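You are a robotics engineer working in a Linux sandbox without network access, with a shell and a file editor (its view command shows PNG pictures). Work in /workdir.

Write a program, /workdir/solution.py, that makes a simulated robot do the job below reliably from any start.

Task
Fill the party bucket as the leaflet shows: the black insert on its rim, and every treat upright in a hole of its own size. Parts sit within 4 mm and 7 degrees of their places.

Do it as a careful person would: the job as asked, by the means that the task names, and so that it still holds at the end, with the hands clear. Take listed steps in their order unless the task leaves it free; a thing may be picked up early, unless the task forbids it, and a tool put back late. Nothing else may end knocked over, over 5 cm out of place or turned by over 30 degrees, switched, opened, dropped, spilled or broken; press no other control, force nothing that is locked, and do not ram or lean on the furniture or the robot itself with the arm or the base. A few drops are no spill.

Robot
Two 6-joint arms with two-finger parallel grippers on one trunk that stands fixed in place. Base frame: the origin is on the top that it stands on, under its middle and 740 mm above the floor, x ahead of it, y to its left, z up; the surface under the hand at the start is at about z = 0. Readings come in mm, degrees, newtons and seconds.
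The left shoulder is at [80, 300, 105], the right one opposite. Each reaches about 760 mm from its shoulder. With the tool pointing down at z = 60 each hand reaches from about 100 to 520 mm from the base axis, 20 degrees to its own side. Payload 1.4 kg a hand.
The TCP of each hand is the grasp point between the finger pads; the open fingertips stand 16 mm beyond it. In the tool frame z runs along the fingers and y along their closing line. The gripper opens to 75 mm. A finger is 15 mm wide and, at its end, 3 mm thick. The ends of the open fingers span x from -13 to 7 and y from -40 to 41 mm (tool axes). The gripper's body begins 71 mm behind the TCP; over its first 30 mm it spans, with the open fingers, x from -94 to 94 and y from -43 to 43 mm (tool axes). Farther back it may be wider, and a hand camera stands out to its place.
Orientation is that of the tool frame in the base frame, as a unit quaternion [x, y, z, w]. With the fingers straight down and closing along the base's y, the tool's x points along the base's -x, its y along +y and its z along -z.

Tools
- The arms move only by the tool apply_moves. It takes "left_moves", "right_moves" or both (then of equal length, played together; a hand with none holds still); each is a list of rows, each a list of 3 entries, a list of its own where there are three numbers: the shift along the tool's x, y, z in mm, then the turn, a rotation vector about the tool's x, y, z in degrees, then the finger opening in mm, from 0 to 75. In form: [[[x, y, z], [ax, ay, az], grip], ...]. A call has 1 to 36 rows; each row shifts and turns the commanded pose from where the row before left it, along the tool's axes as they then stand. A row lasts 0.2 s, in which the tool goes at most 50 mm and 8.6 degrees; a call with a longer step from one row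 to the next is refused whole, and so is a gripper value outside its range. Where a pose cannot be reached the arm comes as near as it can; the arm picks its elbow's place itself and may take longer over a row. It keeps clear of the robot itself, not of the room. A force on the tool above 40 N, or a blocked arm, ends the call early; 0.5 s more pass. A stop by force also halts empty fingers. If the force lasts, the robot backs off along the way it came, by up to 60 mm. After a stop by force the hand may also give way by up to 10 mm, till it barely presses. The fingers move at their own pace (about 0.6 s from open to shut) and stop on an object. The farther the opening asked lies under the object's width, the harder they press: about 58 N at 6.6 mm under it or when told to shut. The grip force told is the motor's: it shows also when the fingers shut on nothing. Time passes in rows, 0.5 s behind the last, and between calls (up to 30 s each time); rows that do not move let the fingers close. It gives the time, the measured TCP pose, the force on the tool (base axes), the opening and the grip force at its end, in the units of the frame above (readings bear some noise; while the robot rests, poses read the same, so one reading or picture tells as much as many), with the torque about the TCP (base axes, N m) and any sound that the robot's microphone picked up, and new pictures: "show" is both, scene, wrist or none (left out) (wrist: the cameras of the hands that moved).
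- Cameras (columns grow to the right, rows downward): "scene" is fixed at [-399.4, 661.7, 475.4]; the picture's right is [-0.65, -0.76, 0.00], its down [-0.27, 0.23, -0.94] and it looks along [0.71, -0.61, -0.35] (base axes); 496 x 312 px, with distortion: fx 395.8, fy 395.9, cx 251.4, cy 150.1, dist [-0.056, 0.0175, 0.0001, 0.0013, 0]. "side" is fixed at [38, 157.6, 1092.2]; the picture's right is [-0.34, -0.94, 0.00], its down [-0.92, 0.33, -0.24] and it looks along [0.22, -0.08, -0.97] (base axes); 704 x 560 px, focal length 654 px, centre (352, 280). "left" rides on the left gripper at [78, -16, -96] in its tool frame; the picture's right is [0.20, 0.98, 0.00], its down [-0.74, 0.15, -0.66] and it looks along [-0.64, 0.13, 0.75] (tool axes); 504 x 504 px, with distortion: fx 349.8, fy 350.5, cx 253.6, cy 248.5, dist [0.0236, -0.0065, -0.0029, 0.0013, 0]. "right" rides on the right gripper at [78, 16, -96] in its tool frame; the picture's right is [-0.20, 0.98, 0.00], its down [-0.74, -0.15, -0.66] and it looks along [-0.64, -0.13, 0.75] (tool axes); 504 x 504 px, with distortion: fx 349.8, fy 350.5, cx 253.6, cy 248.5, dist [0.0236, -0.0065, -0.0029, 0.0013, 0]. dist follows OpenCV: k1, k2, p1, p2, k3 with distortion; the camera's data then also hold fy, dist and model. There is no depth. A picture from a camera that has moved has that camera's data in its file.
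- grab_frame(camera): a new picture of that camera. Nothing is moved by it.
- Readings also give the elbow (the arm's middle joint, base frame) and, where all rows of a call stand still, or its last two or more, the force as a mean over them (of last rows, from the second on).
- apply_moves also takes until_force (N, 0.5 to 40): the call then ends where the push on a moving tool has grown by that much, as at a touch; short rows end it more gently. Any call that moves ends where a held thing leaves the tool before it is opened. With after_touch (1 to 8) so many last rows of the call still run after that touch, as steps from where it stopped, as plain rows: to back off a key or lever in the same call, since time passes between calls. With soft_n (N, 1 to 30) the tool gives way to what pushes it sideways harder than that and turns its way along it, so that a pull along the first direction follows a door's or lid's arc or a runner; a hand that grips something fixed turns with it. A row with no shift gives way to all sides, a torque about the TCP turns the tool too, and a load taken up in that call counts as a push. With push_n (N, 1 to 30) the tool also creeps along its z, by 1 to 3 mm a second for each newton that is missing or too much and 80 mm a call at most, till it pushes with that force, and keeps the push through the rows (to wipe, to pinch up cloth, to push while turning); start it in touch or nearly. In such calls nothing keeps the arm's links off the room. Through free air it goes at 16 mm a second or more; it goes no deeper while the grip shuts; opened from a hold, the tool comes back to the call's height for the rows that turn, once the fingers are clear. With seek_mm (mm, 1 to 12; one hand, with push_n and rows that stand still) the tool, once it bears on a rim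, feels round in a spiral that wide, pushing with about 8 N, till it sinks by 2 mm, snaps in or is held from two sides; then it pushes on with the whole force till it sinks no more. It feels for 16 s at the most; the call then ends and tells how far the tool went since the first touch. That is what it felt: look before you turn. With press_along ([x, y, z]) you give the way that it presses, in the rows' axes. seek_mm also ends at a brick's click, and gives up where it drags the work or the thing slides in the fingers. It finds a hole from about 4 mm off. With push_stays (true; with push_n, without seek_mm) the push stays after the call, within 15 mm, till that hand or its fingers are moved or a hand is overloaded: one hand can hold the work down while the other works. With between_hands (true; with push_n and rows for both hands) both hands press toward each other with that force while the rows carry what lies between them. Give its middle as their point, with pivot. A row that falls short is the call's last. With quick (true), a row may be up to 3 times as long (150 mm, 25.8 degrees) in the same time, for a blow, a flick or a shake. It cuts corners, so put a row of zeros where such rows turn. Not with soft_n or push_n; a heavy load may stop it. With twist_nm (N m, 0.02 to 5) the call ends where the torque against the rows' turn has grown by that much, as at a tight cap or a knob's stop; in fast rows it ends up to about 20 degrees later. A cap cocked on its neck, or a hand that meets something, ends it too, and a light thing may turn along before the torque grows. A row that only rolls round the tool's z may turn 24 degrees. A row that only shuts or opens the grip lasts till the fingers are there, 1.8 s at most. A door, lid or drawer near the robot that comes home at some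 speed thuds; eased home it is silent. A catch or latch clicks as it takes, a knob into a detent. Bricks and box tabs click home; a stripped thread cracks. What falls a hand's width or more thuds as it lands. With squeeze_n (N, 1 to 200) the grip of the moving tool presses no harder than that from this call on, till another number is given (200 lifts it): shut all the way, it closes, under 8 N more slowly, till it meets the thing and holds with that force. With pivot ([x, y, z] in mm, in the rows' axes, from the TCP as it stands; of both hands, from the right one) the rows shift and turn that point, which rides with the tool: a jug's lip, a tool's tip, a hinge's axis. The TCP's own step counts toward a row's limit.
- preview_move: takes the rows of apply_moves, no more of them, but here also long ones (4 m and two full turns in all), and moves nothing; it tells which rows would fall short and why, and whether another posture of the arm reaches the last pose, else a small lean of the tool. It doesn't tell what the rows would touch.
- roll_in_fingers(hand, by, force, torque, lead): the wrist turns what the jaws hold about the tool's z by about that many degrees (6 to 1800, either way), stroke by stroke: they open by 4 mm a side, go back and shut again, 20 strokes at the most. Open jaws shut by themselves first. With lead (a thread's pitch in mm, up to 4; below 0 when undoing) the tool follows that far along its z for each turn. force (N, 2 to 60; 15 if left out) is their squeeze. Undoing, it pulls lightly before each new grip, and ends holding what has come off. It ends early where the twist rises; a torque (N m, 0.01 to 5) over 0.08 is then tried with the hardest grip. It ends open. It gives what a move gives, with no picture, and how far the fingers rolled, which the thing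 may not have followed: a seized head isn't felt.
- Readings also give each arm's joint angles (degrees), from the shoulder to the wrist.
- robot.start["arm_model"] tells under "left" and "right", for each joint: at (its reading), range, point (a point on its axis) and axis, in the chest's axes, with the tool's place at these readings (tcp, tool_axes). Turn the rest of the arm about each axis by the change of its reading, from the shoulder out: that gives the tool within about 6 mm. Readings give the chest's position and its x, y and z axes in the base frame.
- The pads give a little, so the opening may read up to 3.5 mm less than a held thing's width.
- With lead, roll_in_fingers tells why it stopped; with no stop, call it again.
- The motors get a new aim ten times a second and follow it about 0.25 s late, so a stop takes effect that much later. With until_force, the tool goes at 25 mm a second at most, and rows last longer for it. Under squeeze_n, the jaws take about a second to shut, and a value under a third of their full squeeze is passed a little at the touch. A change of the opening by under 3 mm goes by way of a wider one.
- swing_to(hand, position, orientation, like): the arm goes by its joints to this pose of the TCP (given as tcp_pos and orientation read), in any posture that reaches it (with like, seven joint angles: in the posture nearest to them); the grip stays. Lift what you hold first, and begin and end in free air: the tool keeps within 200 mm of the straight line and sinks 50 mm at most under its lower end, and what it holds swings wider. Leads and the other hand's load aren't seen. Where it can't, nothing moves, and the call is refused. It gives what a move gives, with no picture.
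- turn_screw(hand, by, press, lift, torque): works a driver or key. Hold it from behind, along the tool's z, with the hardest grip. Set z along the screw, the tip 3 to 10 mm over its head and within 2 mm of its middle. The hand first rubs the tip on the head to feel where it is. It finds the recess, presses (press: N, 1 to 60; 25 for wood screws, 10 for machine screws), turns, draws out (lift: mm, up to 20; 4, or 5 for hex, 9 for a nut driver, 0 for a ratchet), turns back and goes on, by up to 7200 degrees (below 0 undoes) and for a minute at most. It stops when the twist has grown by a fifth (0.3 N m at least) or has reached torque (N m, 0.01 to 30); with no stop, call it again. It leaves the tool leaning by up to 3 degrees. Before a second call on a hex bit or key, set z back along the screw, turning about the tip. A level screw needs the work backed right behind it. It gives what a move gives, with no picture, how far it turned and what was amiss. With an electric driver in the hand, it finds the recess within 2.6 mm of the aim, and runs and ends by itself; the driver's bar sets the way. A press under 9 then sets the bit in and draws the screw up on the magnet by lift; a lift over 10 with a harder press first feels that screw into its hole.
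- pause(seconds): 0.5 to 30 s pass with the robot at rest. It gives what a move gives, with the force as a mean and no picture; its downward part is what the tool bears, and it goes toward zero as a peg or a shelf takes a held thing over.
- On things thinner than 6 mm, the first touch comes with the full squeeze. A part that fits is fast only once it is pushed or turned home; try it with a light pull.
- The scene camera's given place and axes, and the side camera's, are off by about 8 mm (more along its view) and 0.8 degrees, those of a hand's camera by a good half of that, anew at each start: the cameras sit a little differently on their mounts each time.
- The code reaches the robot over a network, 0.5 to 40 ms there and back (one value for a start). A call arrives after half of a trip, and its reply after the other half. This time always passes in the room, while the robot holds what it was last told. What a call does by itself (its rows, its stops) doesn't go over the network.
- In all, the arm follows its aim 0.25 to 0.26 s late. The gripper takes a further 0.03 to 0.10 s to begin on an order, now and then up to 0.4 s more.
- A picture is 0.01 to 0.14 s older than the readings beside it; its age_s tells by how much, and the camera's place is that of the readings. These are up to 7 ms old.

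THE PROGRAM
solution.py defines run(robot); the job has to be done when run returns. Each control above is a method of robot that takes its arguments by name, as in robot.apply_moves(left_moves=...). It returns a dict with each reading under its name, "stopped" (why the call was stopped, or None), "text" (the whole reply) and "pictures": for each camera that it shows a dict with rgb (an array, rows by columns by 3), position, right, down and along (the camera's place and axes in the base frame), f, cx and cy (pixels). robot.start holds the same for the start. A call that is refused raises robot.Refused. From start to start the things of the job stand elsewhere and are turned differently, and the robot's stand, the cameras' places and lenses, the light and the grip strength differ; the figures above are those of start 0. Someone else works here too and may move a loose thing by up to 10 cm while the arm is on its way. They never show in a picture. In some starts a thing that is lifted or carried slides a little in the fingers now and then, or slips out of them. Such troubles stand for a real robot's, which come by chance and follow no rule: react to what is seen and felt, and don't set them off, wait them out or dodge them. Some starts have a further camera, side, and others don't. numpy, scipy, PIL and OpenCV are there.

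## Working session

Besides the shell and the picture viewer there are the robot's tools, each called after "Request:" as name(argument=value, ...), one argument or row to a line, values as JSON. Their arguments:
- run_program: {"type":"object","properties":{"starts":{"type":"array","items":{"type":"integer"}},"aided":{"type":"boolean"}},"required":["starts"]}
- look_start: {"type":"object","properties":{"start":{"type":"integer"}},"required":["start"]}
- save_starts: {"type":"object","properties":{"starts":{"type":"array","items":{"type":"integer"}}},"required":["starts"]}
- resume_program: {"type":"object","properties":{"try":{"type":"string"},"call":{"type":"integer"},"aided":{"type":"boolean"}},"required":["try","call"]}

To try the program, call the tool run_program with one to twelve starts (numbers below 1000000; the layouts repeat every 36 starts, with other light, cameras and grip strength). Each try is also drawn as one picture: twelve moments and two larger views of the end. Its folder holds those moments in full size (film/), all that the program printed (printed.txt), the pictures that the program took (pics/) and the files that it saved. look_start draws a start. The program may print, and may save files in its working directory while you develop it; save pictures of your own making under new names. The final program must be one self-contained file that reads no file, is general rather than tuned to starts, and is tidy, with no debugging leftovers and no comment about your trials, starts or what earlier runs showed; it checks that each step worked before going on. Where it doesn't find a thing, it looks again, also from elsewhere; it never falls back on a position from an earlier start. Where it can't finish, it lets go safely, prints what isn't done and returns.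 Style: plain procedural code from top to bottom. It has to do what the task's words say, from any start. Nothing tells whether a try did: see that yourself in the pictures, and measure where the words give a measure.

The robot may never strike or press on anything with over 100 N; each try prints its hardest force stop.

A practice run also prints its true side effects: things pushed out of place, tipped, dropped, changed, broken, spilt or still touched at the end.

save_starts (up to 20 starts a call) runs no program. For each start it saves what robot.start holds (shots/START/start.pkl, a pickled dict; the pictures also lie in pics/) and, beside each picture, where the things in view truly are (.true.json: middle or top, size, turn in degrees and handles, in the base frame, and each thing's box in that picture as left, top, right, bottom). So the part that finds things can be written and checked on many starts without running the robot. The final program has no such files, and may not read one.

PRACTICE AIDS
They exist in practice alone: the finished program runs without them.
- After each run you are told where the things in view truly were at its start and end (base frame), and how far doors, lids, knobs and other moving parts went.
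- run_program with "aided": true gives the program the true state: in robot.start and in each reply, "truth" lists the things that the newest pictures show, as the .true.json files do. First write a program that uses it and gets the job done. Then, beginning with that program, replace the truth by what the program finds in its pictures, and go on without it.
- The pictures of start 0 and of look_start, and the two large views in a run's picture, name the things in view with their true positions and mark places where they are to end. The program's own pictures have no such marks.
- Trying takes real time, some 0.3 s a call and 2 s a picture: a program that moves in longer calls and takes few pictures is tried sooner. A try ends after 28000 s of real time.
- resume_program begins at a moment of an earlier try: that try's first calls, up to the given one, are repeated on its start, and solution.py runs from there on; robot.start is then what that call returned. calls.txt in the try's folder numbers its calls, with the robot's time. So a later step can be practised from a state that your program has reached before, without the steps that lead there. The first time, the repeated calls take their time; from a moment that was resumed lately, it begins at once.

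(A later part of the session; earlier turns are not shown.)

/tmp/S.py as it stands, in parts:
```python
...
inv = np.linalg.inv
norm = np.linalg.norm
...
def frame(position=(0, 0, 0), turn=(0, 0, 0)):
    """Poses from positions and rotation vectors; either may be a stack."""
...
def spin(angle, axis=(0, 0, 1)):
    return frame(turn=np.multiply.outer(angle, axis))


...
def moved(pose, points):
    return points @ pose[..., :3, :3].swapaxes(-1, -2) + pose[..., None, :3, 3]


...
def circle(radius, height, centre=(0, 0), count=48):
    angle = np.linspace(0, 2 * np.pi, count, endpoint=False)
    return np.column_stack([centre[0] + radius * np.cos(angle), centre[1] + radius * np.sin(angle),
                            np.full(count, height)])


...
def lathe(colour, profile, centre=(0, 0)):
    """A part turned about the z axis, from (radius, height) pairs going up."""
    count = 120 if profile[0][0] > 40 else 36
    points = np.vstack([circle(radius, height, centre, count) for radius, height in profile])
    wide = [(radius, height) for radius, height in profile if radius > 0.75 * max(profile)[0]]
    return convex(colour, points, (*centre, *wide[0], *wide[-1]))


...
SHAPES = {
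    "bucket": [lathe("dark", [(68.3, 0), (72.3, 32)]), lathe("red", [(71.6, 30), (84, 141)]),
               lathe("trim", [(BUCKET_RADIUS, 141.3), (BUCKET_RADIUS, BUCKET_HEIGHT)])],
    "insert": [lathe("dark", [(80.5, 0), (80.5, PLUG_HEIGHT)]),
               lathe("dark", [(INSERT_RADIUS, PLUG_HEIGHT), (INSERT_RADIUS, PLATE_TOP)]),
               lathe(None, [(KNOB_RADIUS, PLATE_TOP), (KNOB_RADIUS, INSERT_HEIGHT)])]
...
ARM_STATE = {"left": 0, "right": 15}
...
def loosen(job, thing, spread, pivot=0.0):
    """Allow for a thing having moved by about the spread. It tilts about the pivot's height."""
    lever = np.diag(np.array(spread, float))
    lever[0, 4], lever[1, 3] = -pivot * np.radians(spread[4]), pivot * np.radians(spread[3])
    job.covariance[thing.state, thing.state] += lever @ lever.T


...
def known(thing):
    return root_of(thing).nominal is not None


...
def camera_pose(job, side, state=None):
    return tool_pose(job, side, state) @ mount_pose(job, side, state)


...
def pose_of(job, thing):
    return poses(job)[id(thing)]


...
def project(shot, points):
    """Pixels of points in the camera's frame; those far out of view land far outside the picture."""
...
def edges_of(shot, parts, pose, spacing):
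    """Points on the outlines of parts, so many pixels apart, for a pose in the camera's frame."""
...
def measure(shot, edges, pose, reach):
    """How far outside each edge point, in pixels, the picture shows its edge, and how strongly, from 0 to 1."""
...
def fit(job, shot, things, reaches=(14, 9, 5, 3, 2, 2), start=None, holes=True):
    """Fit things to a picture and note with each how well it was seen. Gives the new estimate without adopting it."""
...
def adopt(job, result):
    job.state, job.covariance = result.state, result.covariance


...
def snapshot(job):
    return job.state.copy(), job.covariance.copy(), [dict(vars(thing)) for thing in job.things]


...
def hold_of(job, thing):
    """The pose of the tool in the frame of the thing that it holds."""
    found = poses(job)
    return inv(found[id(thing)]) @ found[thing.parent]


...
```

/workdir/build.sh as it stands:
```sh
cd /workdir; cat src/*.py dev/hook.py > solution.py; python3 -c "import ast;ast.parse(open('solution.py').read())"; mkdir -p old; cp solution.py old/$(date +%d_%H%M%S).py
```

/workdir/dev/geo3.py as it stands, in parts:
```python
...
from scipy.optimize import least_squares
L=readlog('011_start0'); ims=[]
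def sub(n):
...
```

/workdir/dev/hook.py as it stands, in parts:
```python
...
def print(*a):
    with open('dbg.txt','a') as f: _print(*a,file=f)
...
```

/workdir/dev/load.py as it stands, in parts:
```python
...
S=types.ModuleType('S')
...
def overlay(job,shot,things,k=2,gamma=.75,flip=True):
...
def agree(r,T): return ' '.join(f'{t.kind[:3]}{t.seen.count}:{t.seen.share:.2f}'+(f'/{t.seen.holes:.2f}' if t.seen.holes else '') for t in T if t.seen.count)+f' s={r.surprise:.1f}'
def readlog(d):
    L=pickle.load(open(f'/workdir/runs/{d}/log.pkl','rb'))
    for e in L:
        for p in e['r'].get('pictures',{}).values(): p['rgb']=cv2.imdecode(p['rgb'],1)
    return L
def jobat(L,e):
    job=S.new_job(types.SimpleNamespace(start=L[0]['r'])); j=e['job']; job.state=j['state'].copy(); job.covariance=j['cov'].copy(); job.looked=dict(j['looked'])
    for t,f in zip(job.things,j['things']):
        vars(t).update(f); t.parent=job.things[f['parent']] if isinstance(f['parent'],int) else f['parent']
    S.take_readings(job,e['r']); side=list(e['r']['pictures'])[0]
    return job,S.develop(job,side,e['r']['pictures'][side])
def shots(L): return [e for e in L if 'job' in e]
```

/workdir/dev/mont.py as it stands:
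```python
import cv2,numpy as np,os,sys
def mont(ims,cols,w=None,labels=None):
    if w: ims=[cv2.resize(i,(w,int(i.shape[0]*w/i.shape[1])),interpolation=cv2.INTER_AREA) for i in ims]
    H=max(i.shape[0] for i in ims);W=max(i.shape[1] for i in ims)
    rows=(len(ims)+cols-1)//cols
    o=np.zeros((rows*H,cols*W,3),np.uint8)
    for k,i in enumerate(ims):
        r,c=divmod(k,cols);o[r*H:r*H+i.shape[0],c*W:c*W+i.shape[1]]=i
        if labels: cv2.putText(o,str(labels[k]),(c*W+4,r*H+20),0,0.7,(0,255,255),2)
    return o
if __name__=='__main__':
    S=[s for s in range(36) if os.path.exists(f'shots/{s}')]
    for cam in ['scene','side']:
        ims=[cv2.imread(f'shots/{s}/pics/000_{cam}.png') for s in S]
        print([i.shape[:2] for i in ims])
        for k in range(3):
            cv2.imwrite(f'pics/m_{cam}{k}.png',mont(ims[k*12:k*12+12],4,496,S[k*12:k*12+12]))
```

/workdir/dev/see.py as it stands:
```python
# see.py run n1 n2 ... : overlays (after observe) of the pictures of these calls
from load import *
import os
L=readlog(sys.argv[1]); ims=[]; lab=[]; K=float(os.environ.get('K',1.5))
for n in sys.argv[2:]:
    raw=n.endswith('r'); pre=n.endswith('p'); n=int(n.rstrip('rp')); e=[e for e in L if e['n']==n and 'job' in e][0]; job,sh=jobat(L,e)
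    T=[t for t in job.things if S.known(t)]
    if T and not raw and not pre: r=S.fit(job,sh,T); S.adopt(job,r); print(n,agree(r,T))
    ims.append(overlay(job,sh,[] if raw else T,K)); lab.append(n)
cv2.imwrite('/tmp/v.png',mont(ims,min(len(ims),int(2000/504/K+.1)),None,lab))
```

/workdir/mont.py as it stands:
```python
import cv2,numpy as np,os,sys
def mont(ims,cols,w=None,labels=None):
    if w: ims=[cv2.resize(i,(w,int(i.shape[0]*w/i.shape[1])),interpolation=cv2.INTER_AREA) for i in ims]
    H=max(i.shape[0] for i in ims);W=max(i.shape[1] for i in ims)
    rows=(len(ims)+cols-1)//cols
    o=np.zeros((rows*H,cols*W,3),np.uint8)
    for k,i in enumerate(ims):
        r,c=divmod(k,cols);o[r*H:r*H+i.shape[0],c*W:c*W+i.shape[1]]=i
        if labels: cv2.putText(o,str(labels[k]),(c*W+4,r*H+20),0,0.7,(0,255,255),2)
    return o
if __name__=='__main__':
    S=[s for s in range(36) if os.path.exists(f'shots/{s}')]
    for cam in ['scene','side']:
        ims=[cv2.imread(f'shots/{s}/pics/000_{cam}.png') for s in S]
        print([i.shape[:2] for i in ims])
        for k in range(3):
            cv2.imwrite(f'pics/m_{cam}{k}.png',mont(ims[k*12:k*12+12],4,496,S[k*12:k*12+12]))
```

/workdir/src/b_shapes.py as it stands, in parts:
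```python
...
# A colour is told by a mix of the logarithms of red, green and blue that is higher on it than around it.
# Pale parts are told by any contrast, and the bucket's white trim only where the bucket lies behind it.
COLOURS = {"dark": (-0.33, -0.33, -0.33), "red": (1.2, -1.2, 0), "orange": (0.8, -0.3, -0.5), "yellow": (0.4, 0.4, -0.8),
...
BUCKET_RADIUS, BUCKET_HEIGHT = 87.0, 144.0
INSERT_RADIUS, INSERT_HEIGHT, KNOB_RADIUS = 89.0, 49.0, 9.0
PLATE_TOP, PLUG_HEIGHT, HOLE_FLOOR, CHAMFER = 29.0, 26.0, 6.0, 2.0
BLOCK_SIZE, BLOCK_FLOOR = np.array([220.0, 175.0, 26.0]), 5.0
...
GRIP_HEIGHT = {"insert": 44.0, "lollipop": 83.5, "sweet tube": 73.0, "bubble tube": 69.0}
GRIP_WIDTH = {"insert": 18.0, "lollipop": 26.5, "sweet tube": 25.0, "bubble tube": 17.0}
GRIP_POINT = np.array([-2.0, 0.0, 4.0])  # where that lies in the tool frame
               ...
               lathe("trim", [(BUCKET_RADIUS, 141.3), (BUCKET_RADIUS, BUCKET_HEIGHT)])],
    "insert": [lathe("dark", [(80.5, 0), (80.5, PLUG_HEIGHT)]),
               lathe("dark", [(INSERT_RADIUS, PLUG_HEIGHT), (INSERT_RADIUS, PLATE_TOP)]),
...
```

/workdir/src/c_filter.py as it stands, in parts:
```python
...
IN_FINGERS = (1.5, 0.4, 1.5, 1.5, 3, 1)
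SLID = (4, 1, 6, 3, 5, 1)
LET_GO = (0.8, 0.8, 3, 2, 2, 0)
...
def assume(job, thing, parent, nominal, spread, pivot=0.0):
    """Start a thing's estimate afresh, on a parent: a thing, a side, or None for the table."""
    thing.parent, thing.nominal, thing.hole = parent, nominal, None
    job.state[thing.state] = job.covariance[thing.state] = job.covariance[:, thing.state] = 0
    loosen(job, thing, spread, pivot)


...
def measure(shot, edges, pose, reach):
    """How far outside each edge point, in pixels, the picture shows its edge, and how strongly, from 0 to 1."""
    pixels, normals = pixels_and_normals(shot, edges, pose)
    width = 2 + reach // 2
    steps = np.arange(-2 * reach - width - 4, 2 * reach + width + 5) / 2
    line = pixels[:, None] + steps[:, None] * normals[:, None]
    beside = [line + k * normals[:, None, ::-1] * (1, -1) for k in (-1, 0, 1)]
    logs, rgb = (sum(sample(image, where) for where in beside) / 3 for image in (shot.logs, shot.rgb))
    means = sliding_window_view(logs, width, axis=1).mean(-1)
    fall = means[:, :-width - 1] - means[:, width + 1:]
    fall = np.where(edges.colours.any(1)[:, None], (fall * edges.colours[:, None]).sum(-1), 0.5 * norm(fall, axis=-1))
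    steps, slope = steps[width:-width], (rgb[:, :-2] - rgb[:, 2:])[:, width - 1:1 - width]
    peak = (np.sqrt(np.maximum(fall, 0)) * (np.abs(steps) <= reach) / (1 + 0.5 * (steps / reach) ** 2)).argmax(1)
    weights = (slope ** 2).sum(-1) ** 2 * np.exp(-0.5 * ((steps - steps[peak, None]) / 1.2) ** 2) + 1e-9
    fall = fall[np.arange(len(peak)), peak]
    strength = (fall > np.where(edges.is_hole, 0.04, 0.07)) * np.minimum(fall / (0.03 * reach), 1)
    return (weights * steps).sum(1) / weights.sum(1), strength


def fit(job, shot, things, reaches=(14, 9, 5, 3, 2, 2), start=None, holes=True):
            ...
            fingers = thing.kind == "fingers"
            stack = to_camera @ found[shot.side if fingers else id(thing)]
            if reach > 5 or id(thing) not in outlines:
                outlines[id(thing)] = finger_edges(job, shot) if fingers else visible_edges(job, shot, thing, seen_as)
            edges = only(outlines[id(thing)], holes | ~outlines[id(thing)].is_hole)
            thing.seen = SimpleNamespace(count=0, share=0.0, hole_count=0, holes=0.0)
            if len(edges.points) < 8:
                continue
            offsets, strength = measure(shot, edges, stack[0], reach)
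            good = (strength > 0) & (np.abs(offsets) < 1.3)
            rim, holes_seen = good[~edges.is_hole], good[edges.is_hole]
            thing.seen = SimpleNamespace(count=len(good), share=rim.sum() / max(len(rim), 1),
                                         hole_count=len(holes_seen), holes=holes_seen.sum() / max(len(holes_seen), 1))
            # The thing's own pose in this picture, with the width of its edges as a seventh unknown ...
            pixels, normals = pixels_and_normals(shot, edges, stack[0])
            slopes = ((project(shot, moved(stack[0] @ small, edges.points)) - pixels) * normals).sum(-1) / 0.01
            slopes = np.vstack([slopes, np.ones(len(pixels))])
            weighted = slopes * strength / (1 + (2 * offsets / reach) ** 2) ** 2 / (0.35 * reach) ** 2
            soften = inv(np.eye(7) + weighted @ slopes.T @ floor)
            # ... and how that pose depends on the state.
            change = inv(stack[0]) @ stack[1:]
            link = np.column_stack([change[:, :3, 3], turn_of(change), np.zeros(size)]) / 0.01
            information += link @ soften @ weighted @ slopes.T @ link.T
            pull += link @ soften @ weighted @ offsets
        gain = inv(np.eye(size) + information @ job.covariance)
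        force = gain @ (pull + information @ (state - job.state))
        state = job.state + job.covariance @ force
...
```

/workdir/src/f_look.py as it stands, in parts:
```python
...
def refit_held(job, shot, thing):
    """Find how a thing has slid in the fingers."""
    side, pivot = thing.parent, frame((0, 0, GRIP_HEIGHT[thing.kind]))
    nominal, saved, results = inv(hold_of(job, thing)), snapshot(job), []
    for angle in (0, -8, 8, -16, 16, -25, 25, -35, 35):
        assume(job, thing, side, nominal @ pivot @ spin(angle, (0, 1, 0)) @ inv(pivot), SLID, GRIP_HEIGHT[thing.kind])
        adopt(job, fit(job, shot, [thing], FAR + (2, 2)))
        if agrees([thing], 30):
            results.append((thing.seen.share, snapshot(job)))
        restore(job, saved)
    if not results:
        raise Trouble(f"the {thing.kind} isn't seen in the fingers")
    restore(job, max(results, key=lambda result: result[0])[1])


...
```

View /tmp/v.png

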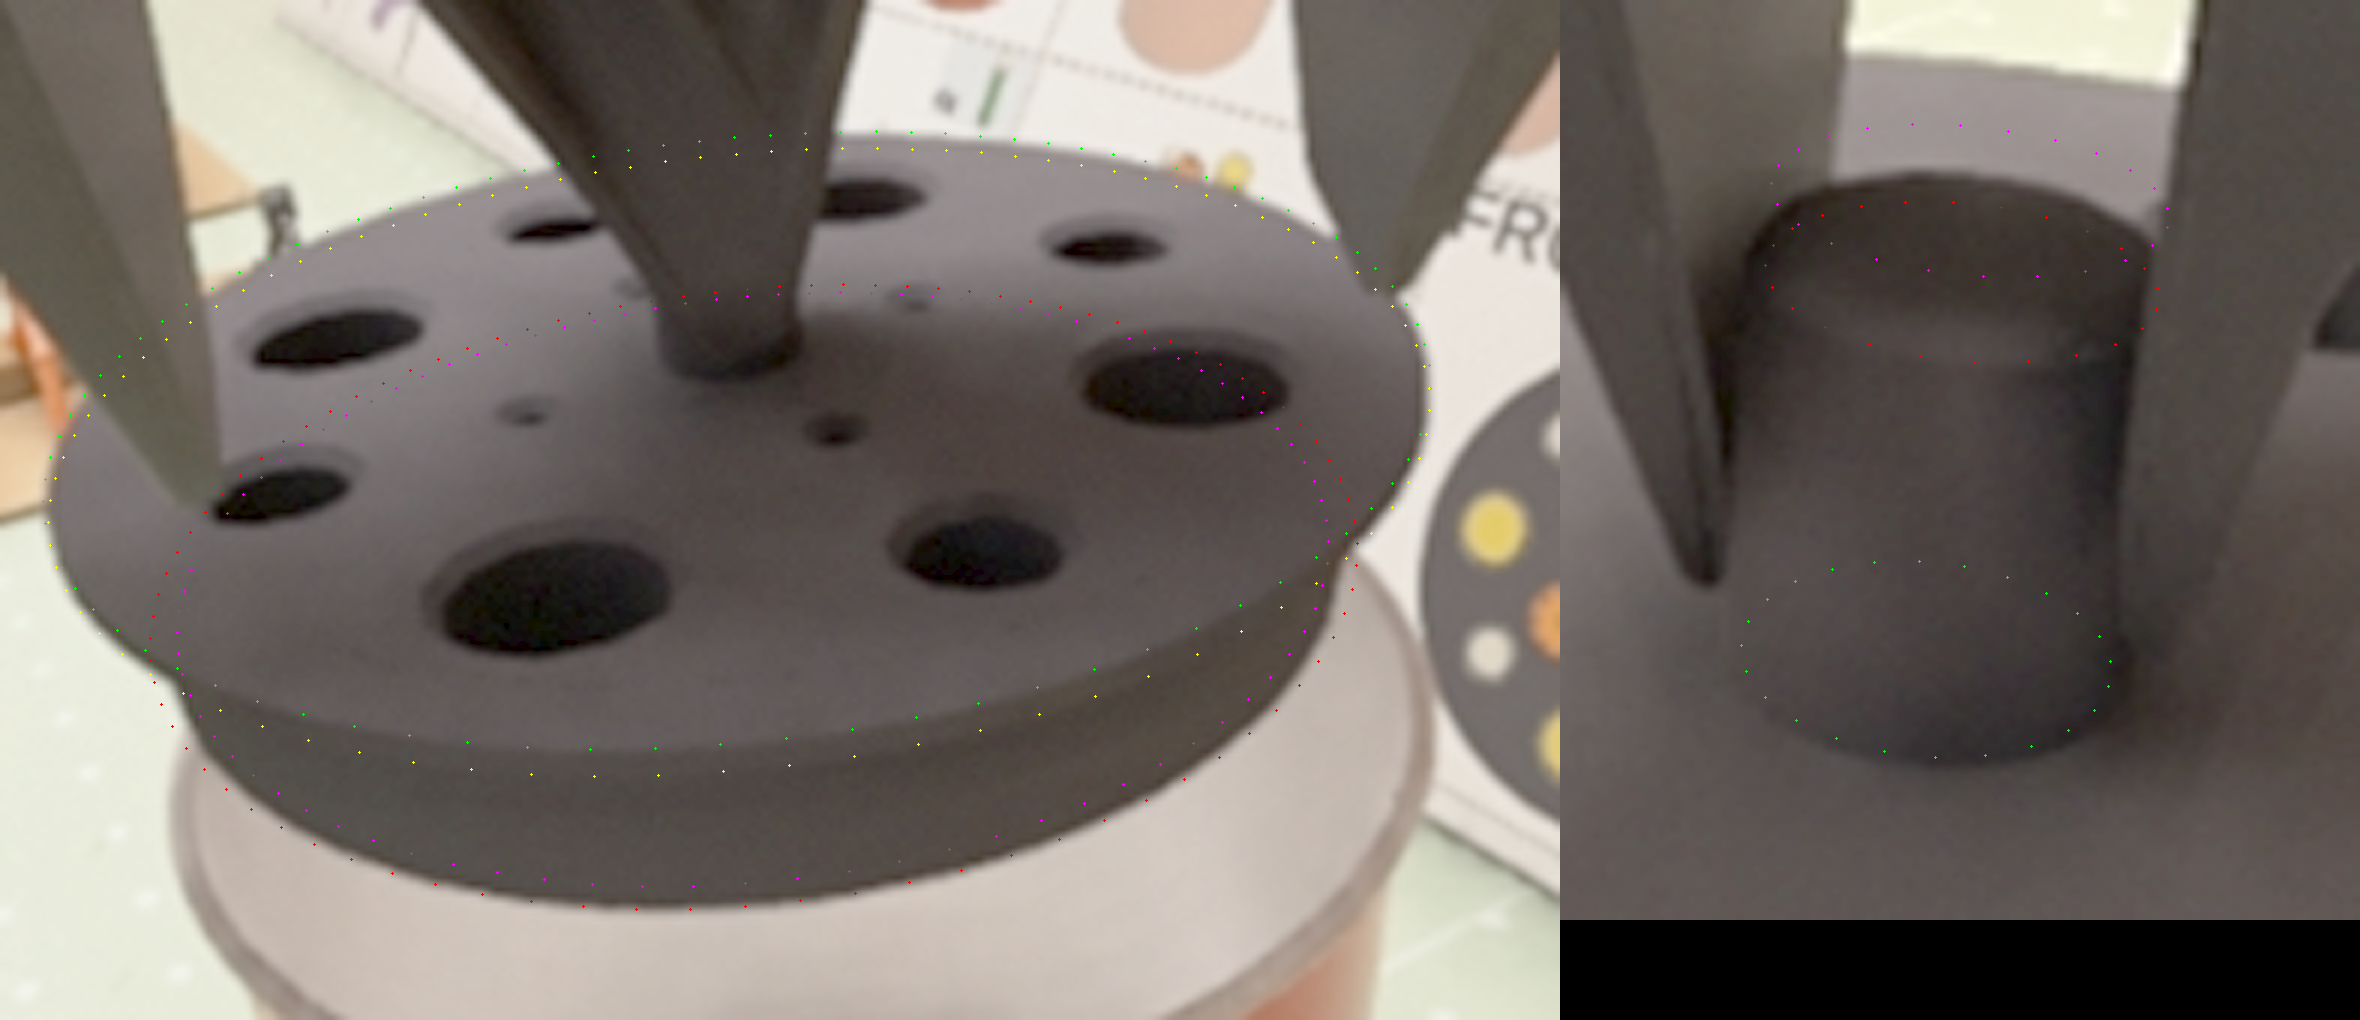

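```bash
cd /workdir; cat > dev/geo4.py <<'EOF'
from load import *
L=readlog('011_start0'); print([round(e['r']['left_finger_gap'],1) for e in L[25:32]])
D=[]
for n in (35,44,53,62):
    e=[e for e in L if e['n']==n and 'job' in e][0]; job,sh=jobat(L,e); S.loosen(job,job.insert,(3,3,3,2,2,2))
    keep=S.SHAPES['insert'][0].colour; S.SHAPES['insert'][0].colour=None
    S.adopt(job,S.fit(job,sh,[job.insert])); S.SHAPES['insert'][0].colour=keep
    D.append((sh,S.inv(S.camera_pose(job,sh.side))@S.pose_of(job,job.insert)))
R=[]
for r0 in (75,76,77,78,79):
  for z0 in (0,.5,1,1.5,2,2.5,3):
    for r1 in (78,79,80,81,82):
        parts=[S.lathe('dark',[(r0,z0),(r1,26)]),S.lathe(None,[(89,26),(89,29)])]; o=[]
        for sh,P in D:
            e=S.edges_of(sh,parts,P,2); o.append(S.measure(sh,e,P,4)[0]+.24)
        R.append((np.minimum(np.abs(np.concatenate(o)),1.5).mean(),r0,z0,r1))
print(np.array(sorted(R)[:8]))
EOF
python3 dev/geo4.py
```

```text
[24.8, 24.8, 18.7, 18.7, 18.6, 18.6, 18.6]
[[ 0.19 78.    1.5  82.  ]
 [ 0.19 78.    1.5  81.  ]
 [ 0.2  78.    1.5  80.  ]
 [ 0.2  78.    1.5  78.  ]
 [ 0.2  78.    1.5  79.  ]
 [ 0.25 79.    2.5  81.  ]
 [ 0.25 79.    2.5  79.  ]
 [ 0.25 79.    2.5  82.  ]]
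```

```bash
cd /workdir; sed -i 's/INSERT_RADIUS, INSERT_HEIGHT, KNOB_RADIUS = 89.0, 49.0, 9.0/INSERT_RADIUS, INSERT_HEIGHT, KNOB_RADIUS = 89.0, 49.0, 10.0/; s/PLATE_TOP, PLUG_HEIGHT, HOLE_FLOOR, CHAMFER = 29.0, 26.0, 6.0, 2.0/PLATE_TOP, PLUG_HEIGHT, HOLE_FLOOR, CHAMFER = 27.5, 24.5, 5.0, 2.0/; s/\[(80.5, 0), (80.5, PLUG_HEIGHT)\]/[(78, 0), (81, PLUG_HEIGHT)]/; s/GRIP_WIDTH = {"insert": 18.0/GRIP_WIDTH = {"insert": 20.0/' src/b_shapes.py; cat > dev/hist.py <<'EOF'
from load import *
L=readlog(sys.argv[1])
for e in shots(L):
    job,sh=jobat(L,e); sd=np.sqrt(np.diag(job.covariance))
    print(e['n'],sh.side[0],*[f"{t.kind[:3]} {S.pose_of(job,t)[:3,3]} ±{sd[t.state][:2]}" for t in job.things[:3] if S.known(t)],job.state[S.ARM_STATE[sh.side]:][:9])
EOF
python3 dev/hist.py 011_start0; K=1.3 python3 dev/see.py 011_start0 10 15 35p
```

```text
6 r [-0. -0. -0. -0. -0. -0. -0. -0. -0.]
10 l buc [301.9  130.53   0.05] ±[18.59 10.89] blo [ 303.7  -102.46   -0.05] ±[10.58 12.09] [0. 0. 0. 0. 0. 0. 0. 0. 0.]
15 r buc [312.38 126.97   0.05] ±[10.25  8.3 ] blo [ 309.41 -106.18   -0.05] ±[8.22 7.76] [-0.22  0.32  0.21  0.96 -0.24 -1.56  4.08 -1.87 -1.11]
20 l buc [311.25 128.53   0.04] ±[8.08 7.67] ins [265.15 359.    -0.01] ±[9.94 7.81] blo [ 308.33 -105.6    -0.02] ±[7.64 7.24] [-0.24 -0.24 -0.1  -1.28  0.16 -0.25 -5.01  1.16 -2.59]
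23 l buc [310.59 127.62   0.06] ±[6.91 7.25] ins [264.95 358.77  -0.12] ±[7.62 7.25] blo [ 307.14 -106.64    0.07] ±[7.3  6.88] [-0.2   0.07 -1.69 -0.59 -0.24 -0.22 -4.57  2.22 -5.21]
30 l buc [310.71 126.95   0.07] ±[6.91 7.24] ins [261.02 358.96  93.72] ±[2.15 2.15] blo [ 306.82 -107.36    0.11] ±[7.3  6.88] [-0.18 -0.13 -0.3  -1.79 -0.42 -0.26 -4.62  2.86  0.25]
35 r buc [310.71 126.95   0.07] ±[6.91 7.25] ins [309.15 127.84 164.88] ±[0.24 0.19] blo [ 306.82 -107.36    0.11] ±[7.3  6.88] [-0.31  0.59 -0.02  1.73 -0.18 -1.25  4.49 -2.97 -1.39]
38 l buc [310.89 126.8    0.02] ±[6.91 7.23] ins [310.53 126.92 206.69] ±[0.26 0.22] blo [ 306.63 -107.8     0.13] ±[7.28 6.86] [-0.24 -0.1  -0.34 -1.79 -0.43 -0.29 -4.47  2.97  0.18]
44 r buc [310.89 126.8    0.02] ±[6.91 7.24] ins [310.63 126.61 163.89] ±[0.23 0.18] blo [ 306.63 -107.8     0.13] ±[7.28 6.86] [-0.28  0.52 -0.08  1.81 -0.25 -1.31  4.32 -3.04 -1.6 ]
47 l buc [311.17 127.02  -0.06] ±[6.91 7.24] ins [310.24 126.71 203.18] ±[0.25 0.21] blo [ 306.7  -107.95    0.18] ±[7.28 6.86] [-0.25 -0.09 -0.33 -1.81 -0.44 -0.31 -4.39  3.05  0.23]
53 r buc [311.17 127.02  -0.06] ±[6.91 7.24] ins [312.93 127.44 163.75] ±[0.23 0.18] blo [ 306.7  -107.95    0.18] ±[7.28 6.86] [-0.28  0.5  -0.1   1.83 -0.3  -1.28  4.21 -3.11 -1.56]
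56 l buc [311.43 127.33  -0.07] ±[6.9  7.23] ins [313.29 127.17 204.91] ±[0.25 0.21] blo [ 307.   -107.66    0.19] ±[7.28 6.85] [-0.21 -0.1  -0.31 -1.83 -0.42 -0.3  -4.44  3.04  0.32]
62 r buc [311.43 127.33  -0.07] ±[6.91 7.23] ins [312.36 127.61 163.27] ±[0.23 0.18] blo [ 307.   -107.66    0.19] ±[7.28 6.86] [-0.24  0.51  0.15  1.62 -0.25 -1.21  4.24 -3.15 -0.62]
10 blo147:0.96 lol48:0.77 lol47:0.68 lol44:0.66 lol41:0.76 swe50:0.90 swe48:0.94 swe46:0.93 swe40:0.90 bub44:0.68 bub43:0.93 bub39:0.97 bub35:0.89 s=5.3
15 buc132:0.64 blo44:0.84 lol43:0.81 swe52:0.94 bub48:0.88 s=4.7
```

View /tmp/v.png

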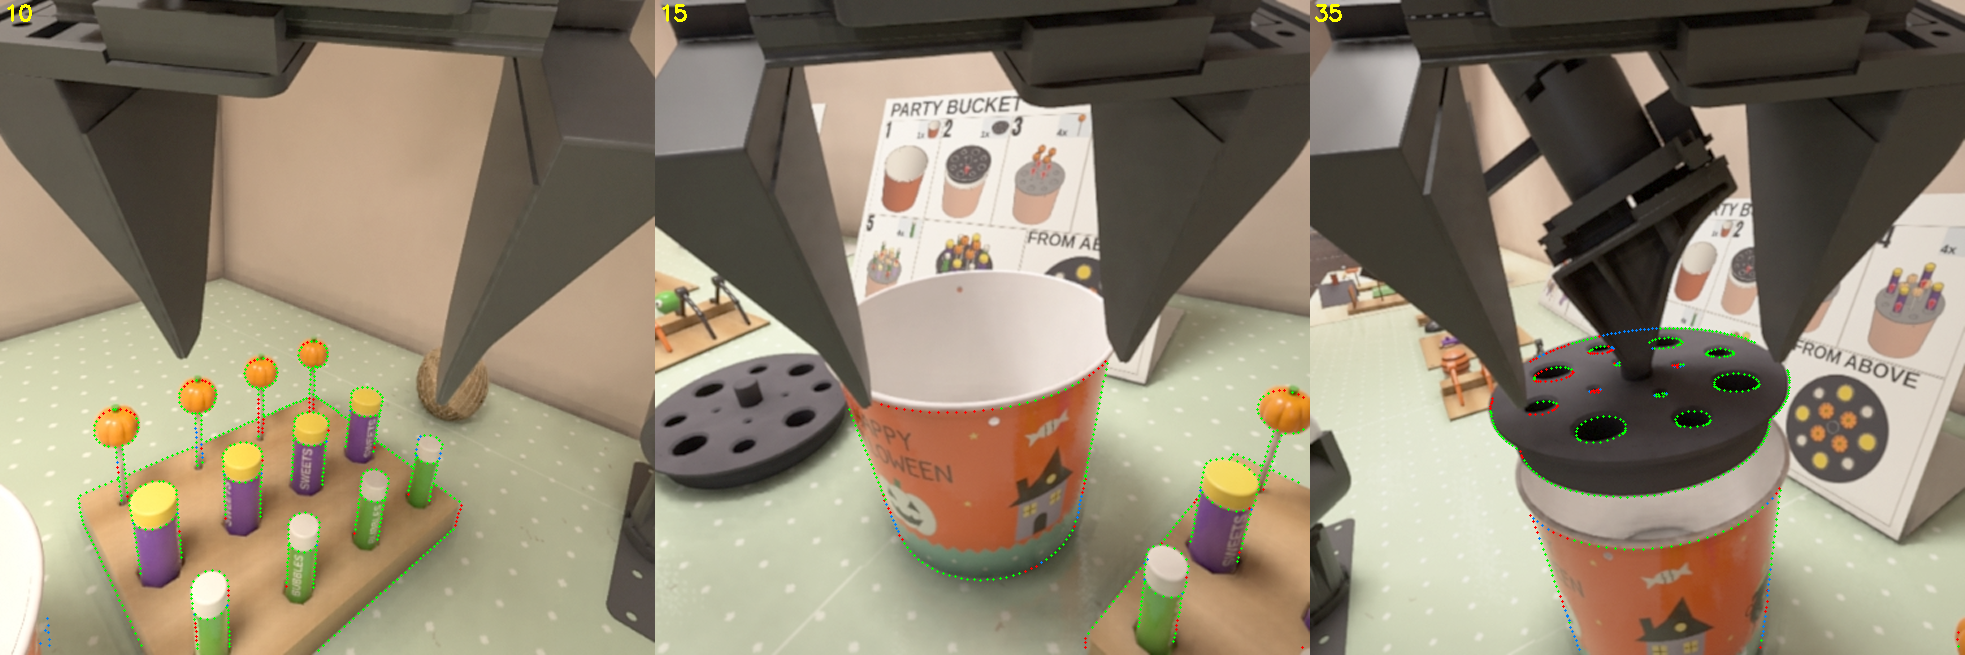

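```bash
cd /workdir; cat > dev/geo5.py <<'EOF'
from load import *
L=readlog('011_start0'); ims=[]
for n,box,k in ((15,(130,190,380,460),4),(35,(140,290,390,504),4)):
    e=[e for e in L if e['n']==n and 'job' in e][0]; job,sh=jobat(L,e); S.loosen(job,job.bucket,(5,5,3,1,1,0)); r=S.fit(job,sh,[job.bucket]); S.adopt(job,r); print(agree(r,[job.bucket]),job.state[job.bucket.state])
    x0,y0,x1,y1=box; im=overlay(job,sh,[job.bucket],k,1)
    P=S.inv(S.camera_pose(job,sh.side))@S.pose_of(job,job.bucket)
    for p in 503-S.project(sh,S.moved(P,S.circle(87,144,count=120))): cv2.circle(im,(int((p[0]+.5)*k),int((p[1]+.5)*k)),1,(255,0,255),-1)
    ims.append(im[y0*k:y1*k,x0*k:x1*k])
cv2.imwrite('/tmp/v.png',mont(ims,2))
EOF
python3 dev/geo5.py
```

```text
buc134:0.80 s=1.4 [16.2  16.31  0.99 -0.23  1.07  5.27]
buc98:0.69 s=1.4 [16.62 15.89 -0.22  0.95  0.35  4.11]
```

View /tmp/v.png

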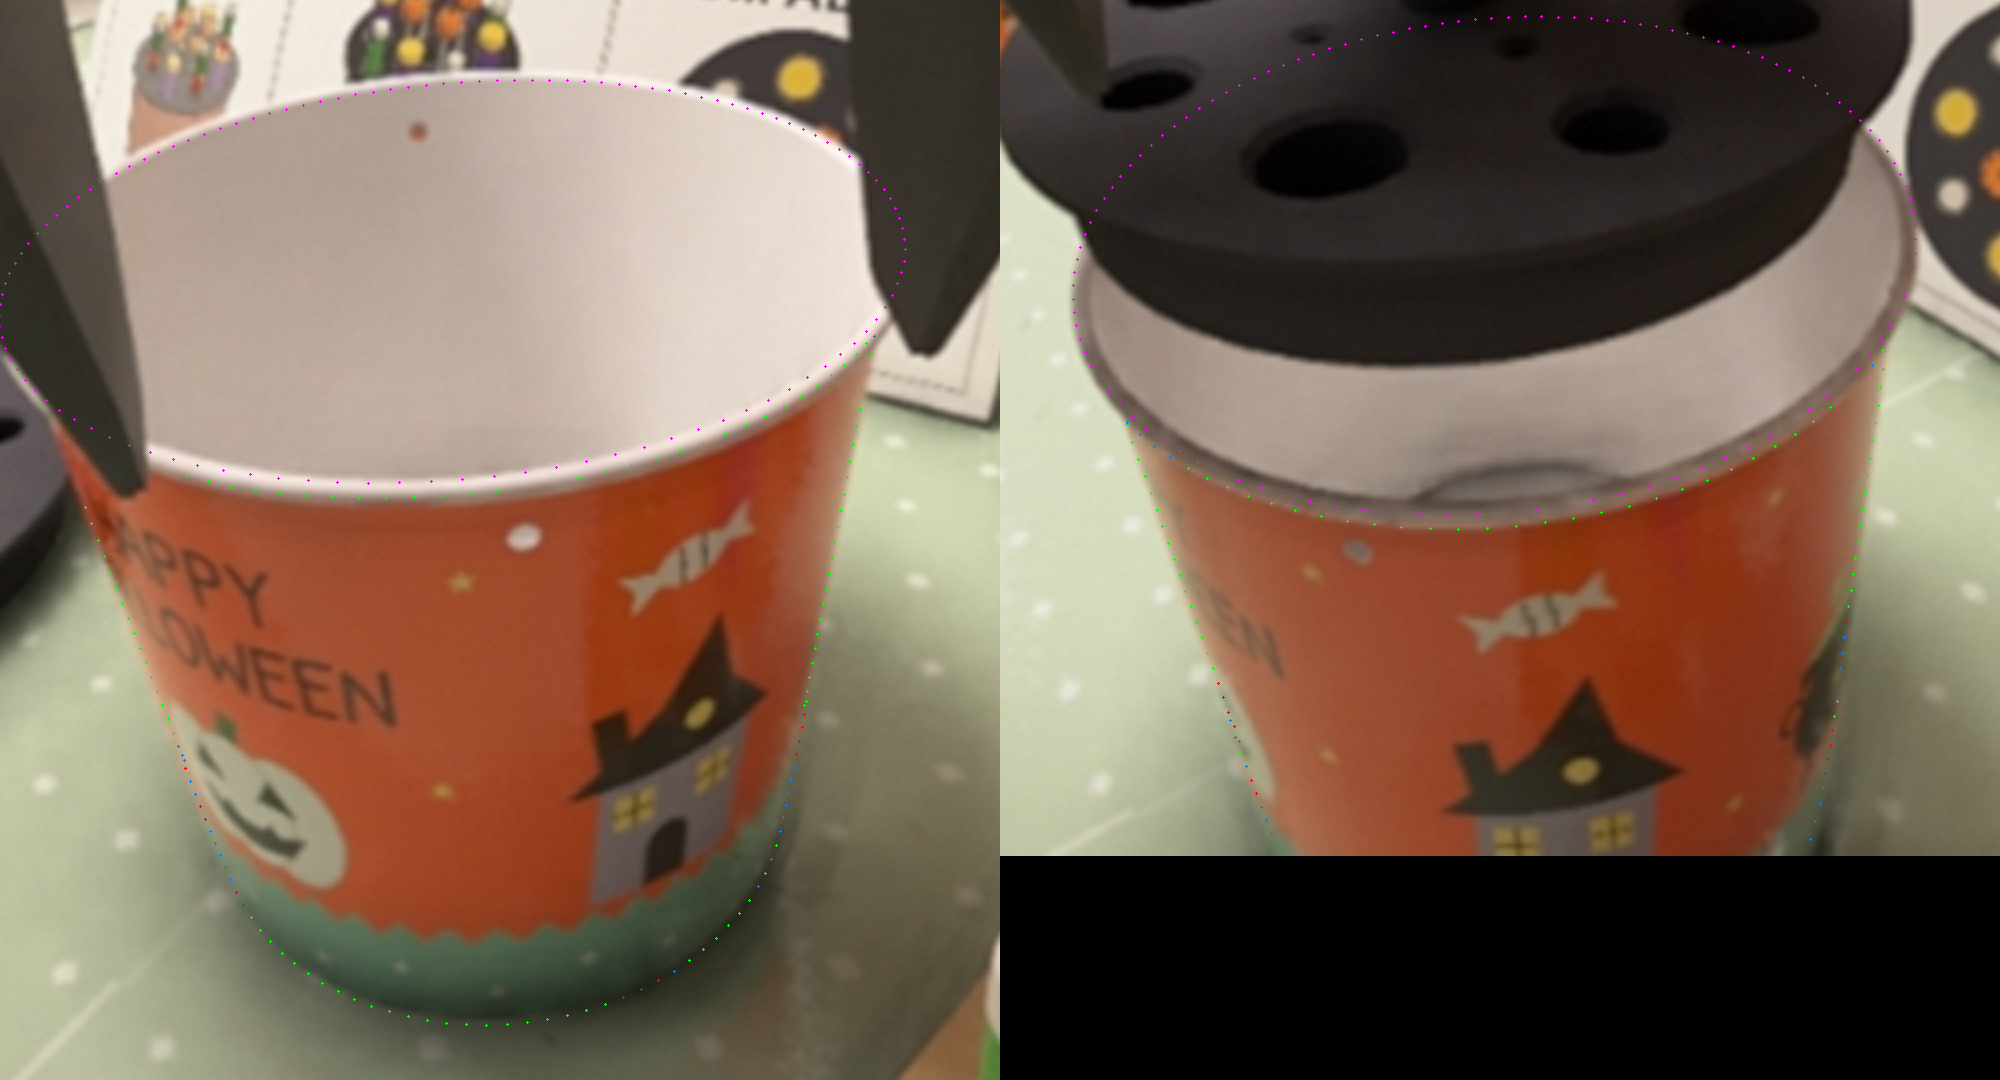

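```bash
cd /workdir; python3 - <<'EOF'
s=open('src/c_filter.py').read()
s=s.replace('''    means = sliding_window_view(logs, width, axis=1).mean(-1)
    fall = means[:, :-width - 1] - means[:, width + 1:]
    fall = np.where(edges.colours.any(1)[:, None], (fall * edges.colours[:, None]).sum(-1), 0.5 * norm(fall, axis=-1))
''','''    keyed = np.where(edges.colours.any(1)[:, None], (logs * edges.colours[:, None]).sum(-1), 0.5 * norm(logs - logs[:, -1:], axis=-1))
    means = sliding_window_view(keyed, width, axis=1).mean(-1)
    fall = means[:, :-width - 1] - means[:, width + 1:]
''')
s=s.replace('''            offsets, strength = measure(shot, edges, stack[0], reach)
            good = (strength > 0) & (np.abs(offsets) < 1.3)
''','''            blur = 2 if thing.kind == "bucket" else 0  # its gloss softens its outline
            offsets, strength = measure(shot, edges, stack[0], reach + blur)
            good = (strength > 0) & (np.abs(offsets) < 1.3 + blur)
''')
s=s.replace('''(2 * offsets / reach) ** 2) ** 2 / (0.35 * reach) ** 2''','''(2 * offsets / (reach + blur)) ** 2) ** 2 / (0.35 * (reach + blur)) ** 2''')
s=s.replace('weighted @ slopes.T @ floor)','weighted @ slopes.T @ floor * (1 + 3 * blur) ** 2)')
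open('src/c_filter.py','w').write(s)
s=open('src/b_shapes.py').read()
s=s.replace("Pale parts are told by any contrast, and","Pale parts are told by differing from what is beside them, and\n#").replace("\n# the bucket's white","\n# the bucket's white").replace("and\n# the","and\n# the")
open('src/b_shapes.py','w').write(s)
s=open('src/f_look.py').read()
s=s.replace('''    side, pivot = thing.parent, frame((0, 0, GRIP_HEIGHT[thing.kind]))
    nominal, saved, results = inv(hold_of(job, thing)), snapshot(job), []''','''    side, nominal, saved, results = thing.parent, inv(hold_of(job, thing)), snapshot(job), []''')
s=s.replace('''assume(job, thing, side, nominal @ pivot @ spin(angle, (0, 1, 0)) @ inv(pivot), SLID,''','''assume(job, thing, side, frame(GRIP_POINT, (0, angle, 0)) @ frame(-GRIP_POINT) @ nominal, SLID,''')
open('src/f_look.py','w').write(s)
EOF
sed -i 's/SLID = (4, 1, 6, 3, 5, 1)/SLID = (3, 3, 6, 5, 5, 3)/' src/c_filter.py; sh build.sh
```

```text
(no output)
```

Request:
run_program(
  starts=[0],
  aided=true,
)

```text
start 0: the program ran to its end; ended at 119 s after 72 calls; force stops 0; side effects: party lolly is still touched; picture: runs/012_start0/film.png
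truly, at the start (base frame, mm): party bucket middle [310.0, 128.0, 72.0], turned 179.0 degrees; treat insert middle [261.0, 354.0, 25.0], turned -80.0 degrees; sweet tube middle [325.0, -22.0, 45.0], turned 46.0 degrees; sweet tube middle [313.0, -79.0, 45.0], turned 83.0 degrees; sweet tube middle [302.0, -136.0, 45.0], turned 120.0 degrees; sweet tube middle [290.0, -192.0, 45.0], turned 157.0 degrees; bubble tube middle [262.0, -9.0, 43.0], turned -102.0 degrees; bubble tube middle [251.0, -66.0, 43.0], turned -65.0 degrees; bubble tube middle [239.0, -123.0, 43.0], turned -28.0 degrees; bubble tube middle [227.0, -180.0, 43.0], turned 9.0 degrees; pumpkin lollipop middle [387.0, -36.0, 54.0], turned -166.0 degrees; pumpkin lollipop middle [377.0, -93.0, 54.0], turned -129.0 degrees; pumpkin lollipop middle [366.0, -149.0, 54.0], turned -92.0 degrees; pumpkin lollipop middle [355.0, -205.0, 54.0], turned -55.0 degrees; ball of twine middle [271.0, -342.0, 36.0], turned -78.0 degrees; leaflet middle [581.0, 288.0, 133.0], turned -86.0 degrees
truly, at the end (base frame, mm): party bucket middle [310.0, 128.0, 72.0], turned 179.0 degrees; treat insert middle [309.0, 128.0, 144.0], turned -135.0 degrees; sweet tube middle [325.0, -22.0, 45.0], turned 46.0 degrees; sweet tube middle [313.0, -79.0, 45.0], turned 83.0 degrees; sweet tube middle [302.0, -136.0, 45.0], turned 120.0 degrees; sweet tube middle [290.0, -192.0, 45.0], turned 157.0 degrees; bubble tube middle [262.0, -9.0, 43.0], turned -102.0 degrees; bubble tube middle [251.0, -66.0, 43.0], turned -65.0 degrees; bubble tube middle [239.0, -123.0, 43.0], turned -28.0 degrees; bubble tube middle [227.0, -180.0, 43.0], turned 9.0 degrees; pumpkin lollipop middle [387.0, -36.0, 54.0], turned -166.0 degrees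; pumpkin lollipop middle [377.0, -93.0, 54.0], turned -129.0 degrees; pumpkin lollipop middle [366.0, -149.0, 54.0], turned -92.0 degrees; pumpkin lollipop middle [353.0, -207.0, 119.0], turned -54.0 degrees; treat block middle [307.0, -107.0, 13.0], turned -102.0 degrees; ball of twine middle [271.0, -342.0, 36.0], turned -78.0 degrees
   try: _run(spy)
         ~~~~^^^^^
  File "solution.py", line 1227, in run
    rest(job, side)
    ~~~~^^^^^^^^^^^
  File "solution.py", line 857, in rest
    travel(job, side, REST[side])
    ~~~~~~^^^^^^^^^^^^^^^^^^^^^^^
  File "solution.py", line 844, in travel
    for stop in plan_way(job, side, goal):
                ~~~~~~~~^^^^^^^^^^^^^^^^^
  File "solution.py", line 789, in plan_way
    raise Trouble(f"no free way for the {side} hand")
<run_path>.Trouble: no free way for the left hand
```

```bash
cd /workdir; cut -c1-170 runs/012_start0/dbg.txt | tail -n +22 | head -150
```

```text
  [15] r fit ins70:0.31 s=0.6
  [15] r fit ins58:0.21 s=0.1
  [15] r fit ins79:0.08 s=0.3
  [15] r fit ins126:0.10/0.25 s=0.2
  [15] r fit ins64:0.75 s=1.3
  [15] r fit ins200:0.97/0.98 s=2.1
[15] t=36 take left insert (array([258.03, 352.83,  46.84]), 'lean', 25, array([ 13., -27., 144.,  39.,   5.,  10.]))
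  [20] l fit ins330:1.00/1.00 s=5.5
  [23] l fit ins424:1.00/1.00 s=4.3
[29] t=58 put_insert left
  [30] l fit ins480:0.82/0.98 s=0.4
  [35] r fit buc96:0.42 ins374:0.90/0.88 s=3.8
  [35] r fit ins374:0.90/0.88 s=3.8
  [35] r fit buc98:0.65 s=0.4
  [35] r fit buc97:0.72 s=0.8
above [ 0.64  0.08 34.13] [  0.25  -0.13 -51.94]
  [38] r fit buc97:0.70 ins376:0.83/0.92 s=1.4
above [ 0.04  0.71 28.46] [  0.2    0.04 -52.31]
in [-1.16  0.31 16.16] [ -0.22   0.22 -52.67]
  [42] r fit buc96:0.73 ins324:0.70/0.88 s=2.7
down [ 0.14 -0.88  1.28] [ -0.1   -0.25 -51.74]
  [45] r fit buc89:0.74 ins322:0.83/0.97 s=0.6
  [46] l fit ins427:0.86/0.99 blo19:1.00 s=2.6
seated [ 0.02 -0.03 -0.9  -0.39  0.4  -0.04] namespace(count=427, share=np.float64(0.8571428571428571), hole_count=273, holes=np.float64(0.989010989010989))
[46] t=81 take left lollipop1 (array([372.95, -88.28,  90.81]), 'lean', 30, array([-51.,  33.,  71.,  45.,   1.,   2.]))
  [51] l fit blo115:0.99 s=3.6
  [53] l fit blo113:0.96 s=8.7
a lollipop isn't where it was
[54] t=94 take left lollipop2 (array([ 362.23, -142.93,   90.48]), 'lean', 35, array([-56.,  38.,  66.,  41.,  -1.,  -0.]))
  [56] l fit blo94:0.98 s=4.9
  [58] l fit blo109:0.95 s=5.7
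a lollipop isn't where it was
[59] t=101 take left lollipop3 (array([ 351.56, -199.26,   90.1 ]), 'lean', 40, array([-60.,  45.,  56.,  39.,   2.,   3.]))
  [61] l fit blo63:0.97 s=2.2
  [63] l fit blo62:0.97 s=2.9
[70] t=114 put_treat left insert 1 240.0
no free way for the left hand
[71] t=116 put_treat left insert 1 240.0
no free way for the left hand
Traceback (most recent call last):
  File "solution.py", line 1266, in run
    try: _run(spy)
         ~~~~^^^^^
  File "solution.py", line 1227, in run
    rest(job, side)
    ~~~~^^^^^^^^^^^
  File "solution.py", line 857, in rest
    travel(job, side, REST[side])
    ~~~~~~^^^^^^^^^^^^^^^^^^^^^^^
  File "solution.py", line 844, in travel
    for stop in plan_way(job, side, goal):
                ~~~~~~~~^^^^^^^^^^^^^^^^^
  File "solution.py", line 789, in plan_way
    raise Trouble(f"no free way for the {side} hand")
<run_path>.Trouble: no free way for the left hand

calls 72 t 119.3 real 100 cpu 26
```

```bash
cd /workdir; export OMP_NUM_THREADS=1; K=1.3 python3 dev/see.py 012_start0 51 53 63
```

```text
51 blo115:0.99 lol73:0.60 lol71:0.65 lol62:0.68 lol59:0.66 swe34:0.91 swe67:0.96 swe64:0.95 swe56:0.95 bub8:1.00 s=3.6
53 blo113:0.96 lol96:0.52 lol99:0.51 lol89:0.66 lol77:0.51 swe24:1.00 swe65:0.89 swe13:0.92 s=9.2
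63 blo62:0.97 lol108:0.63 swe31:1.00 s=3.1
```

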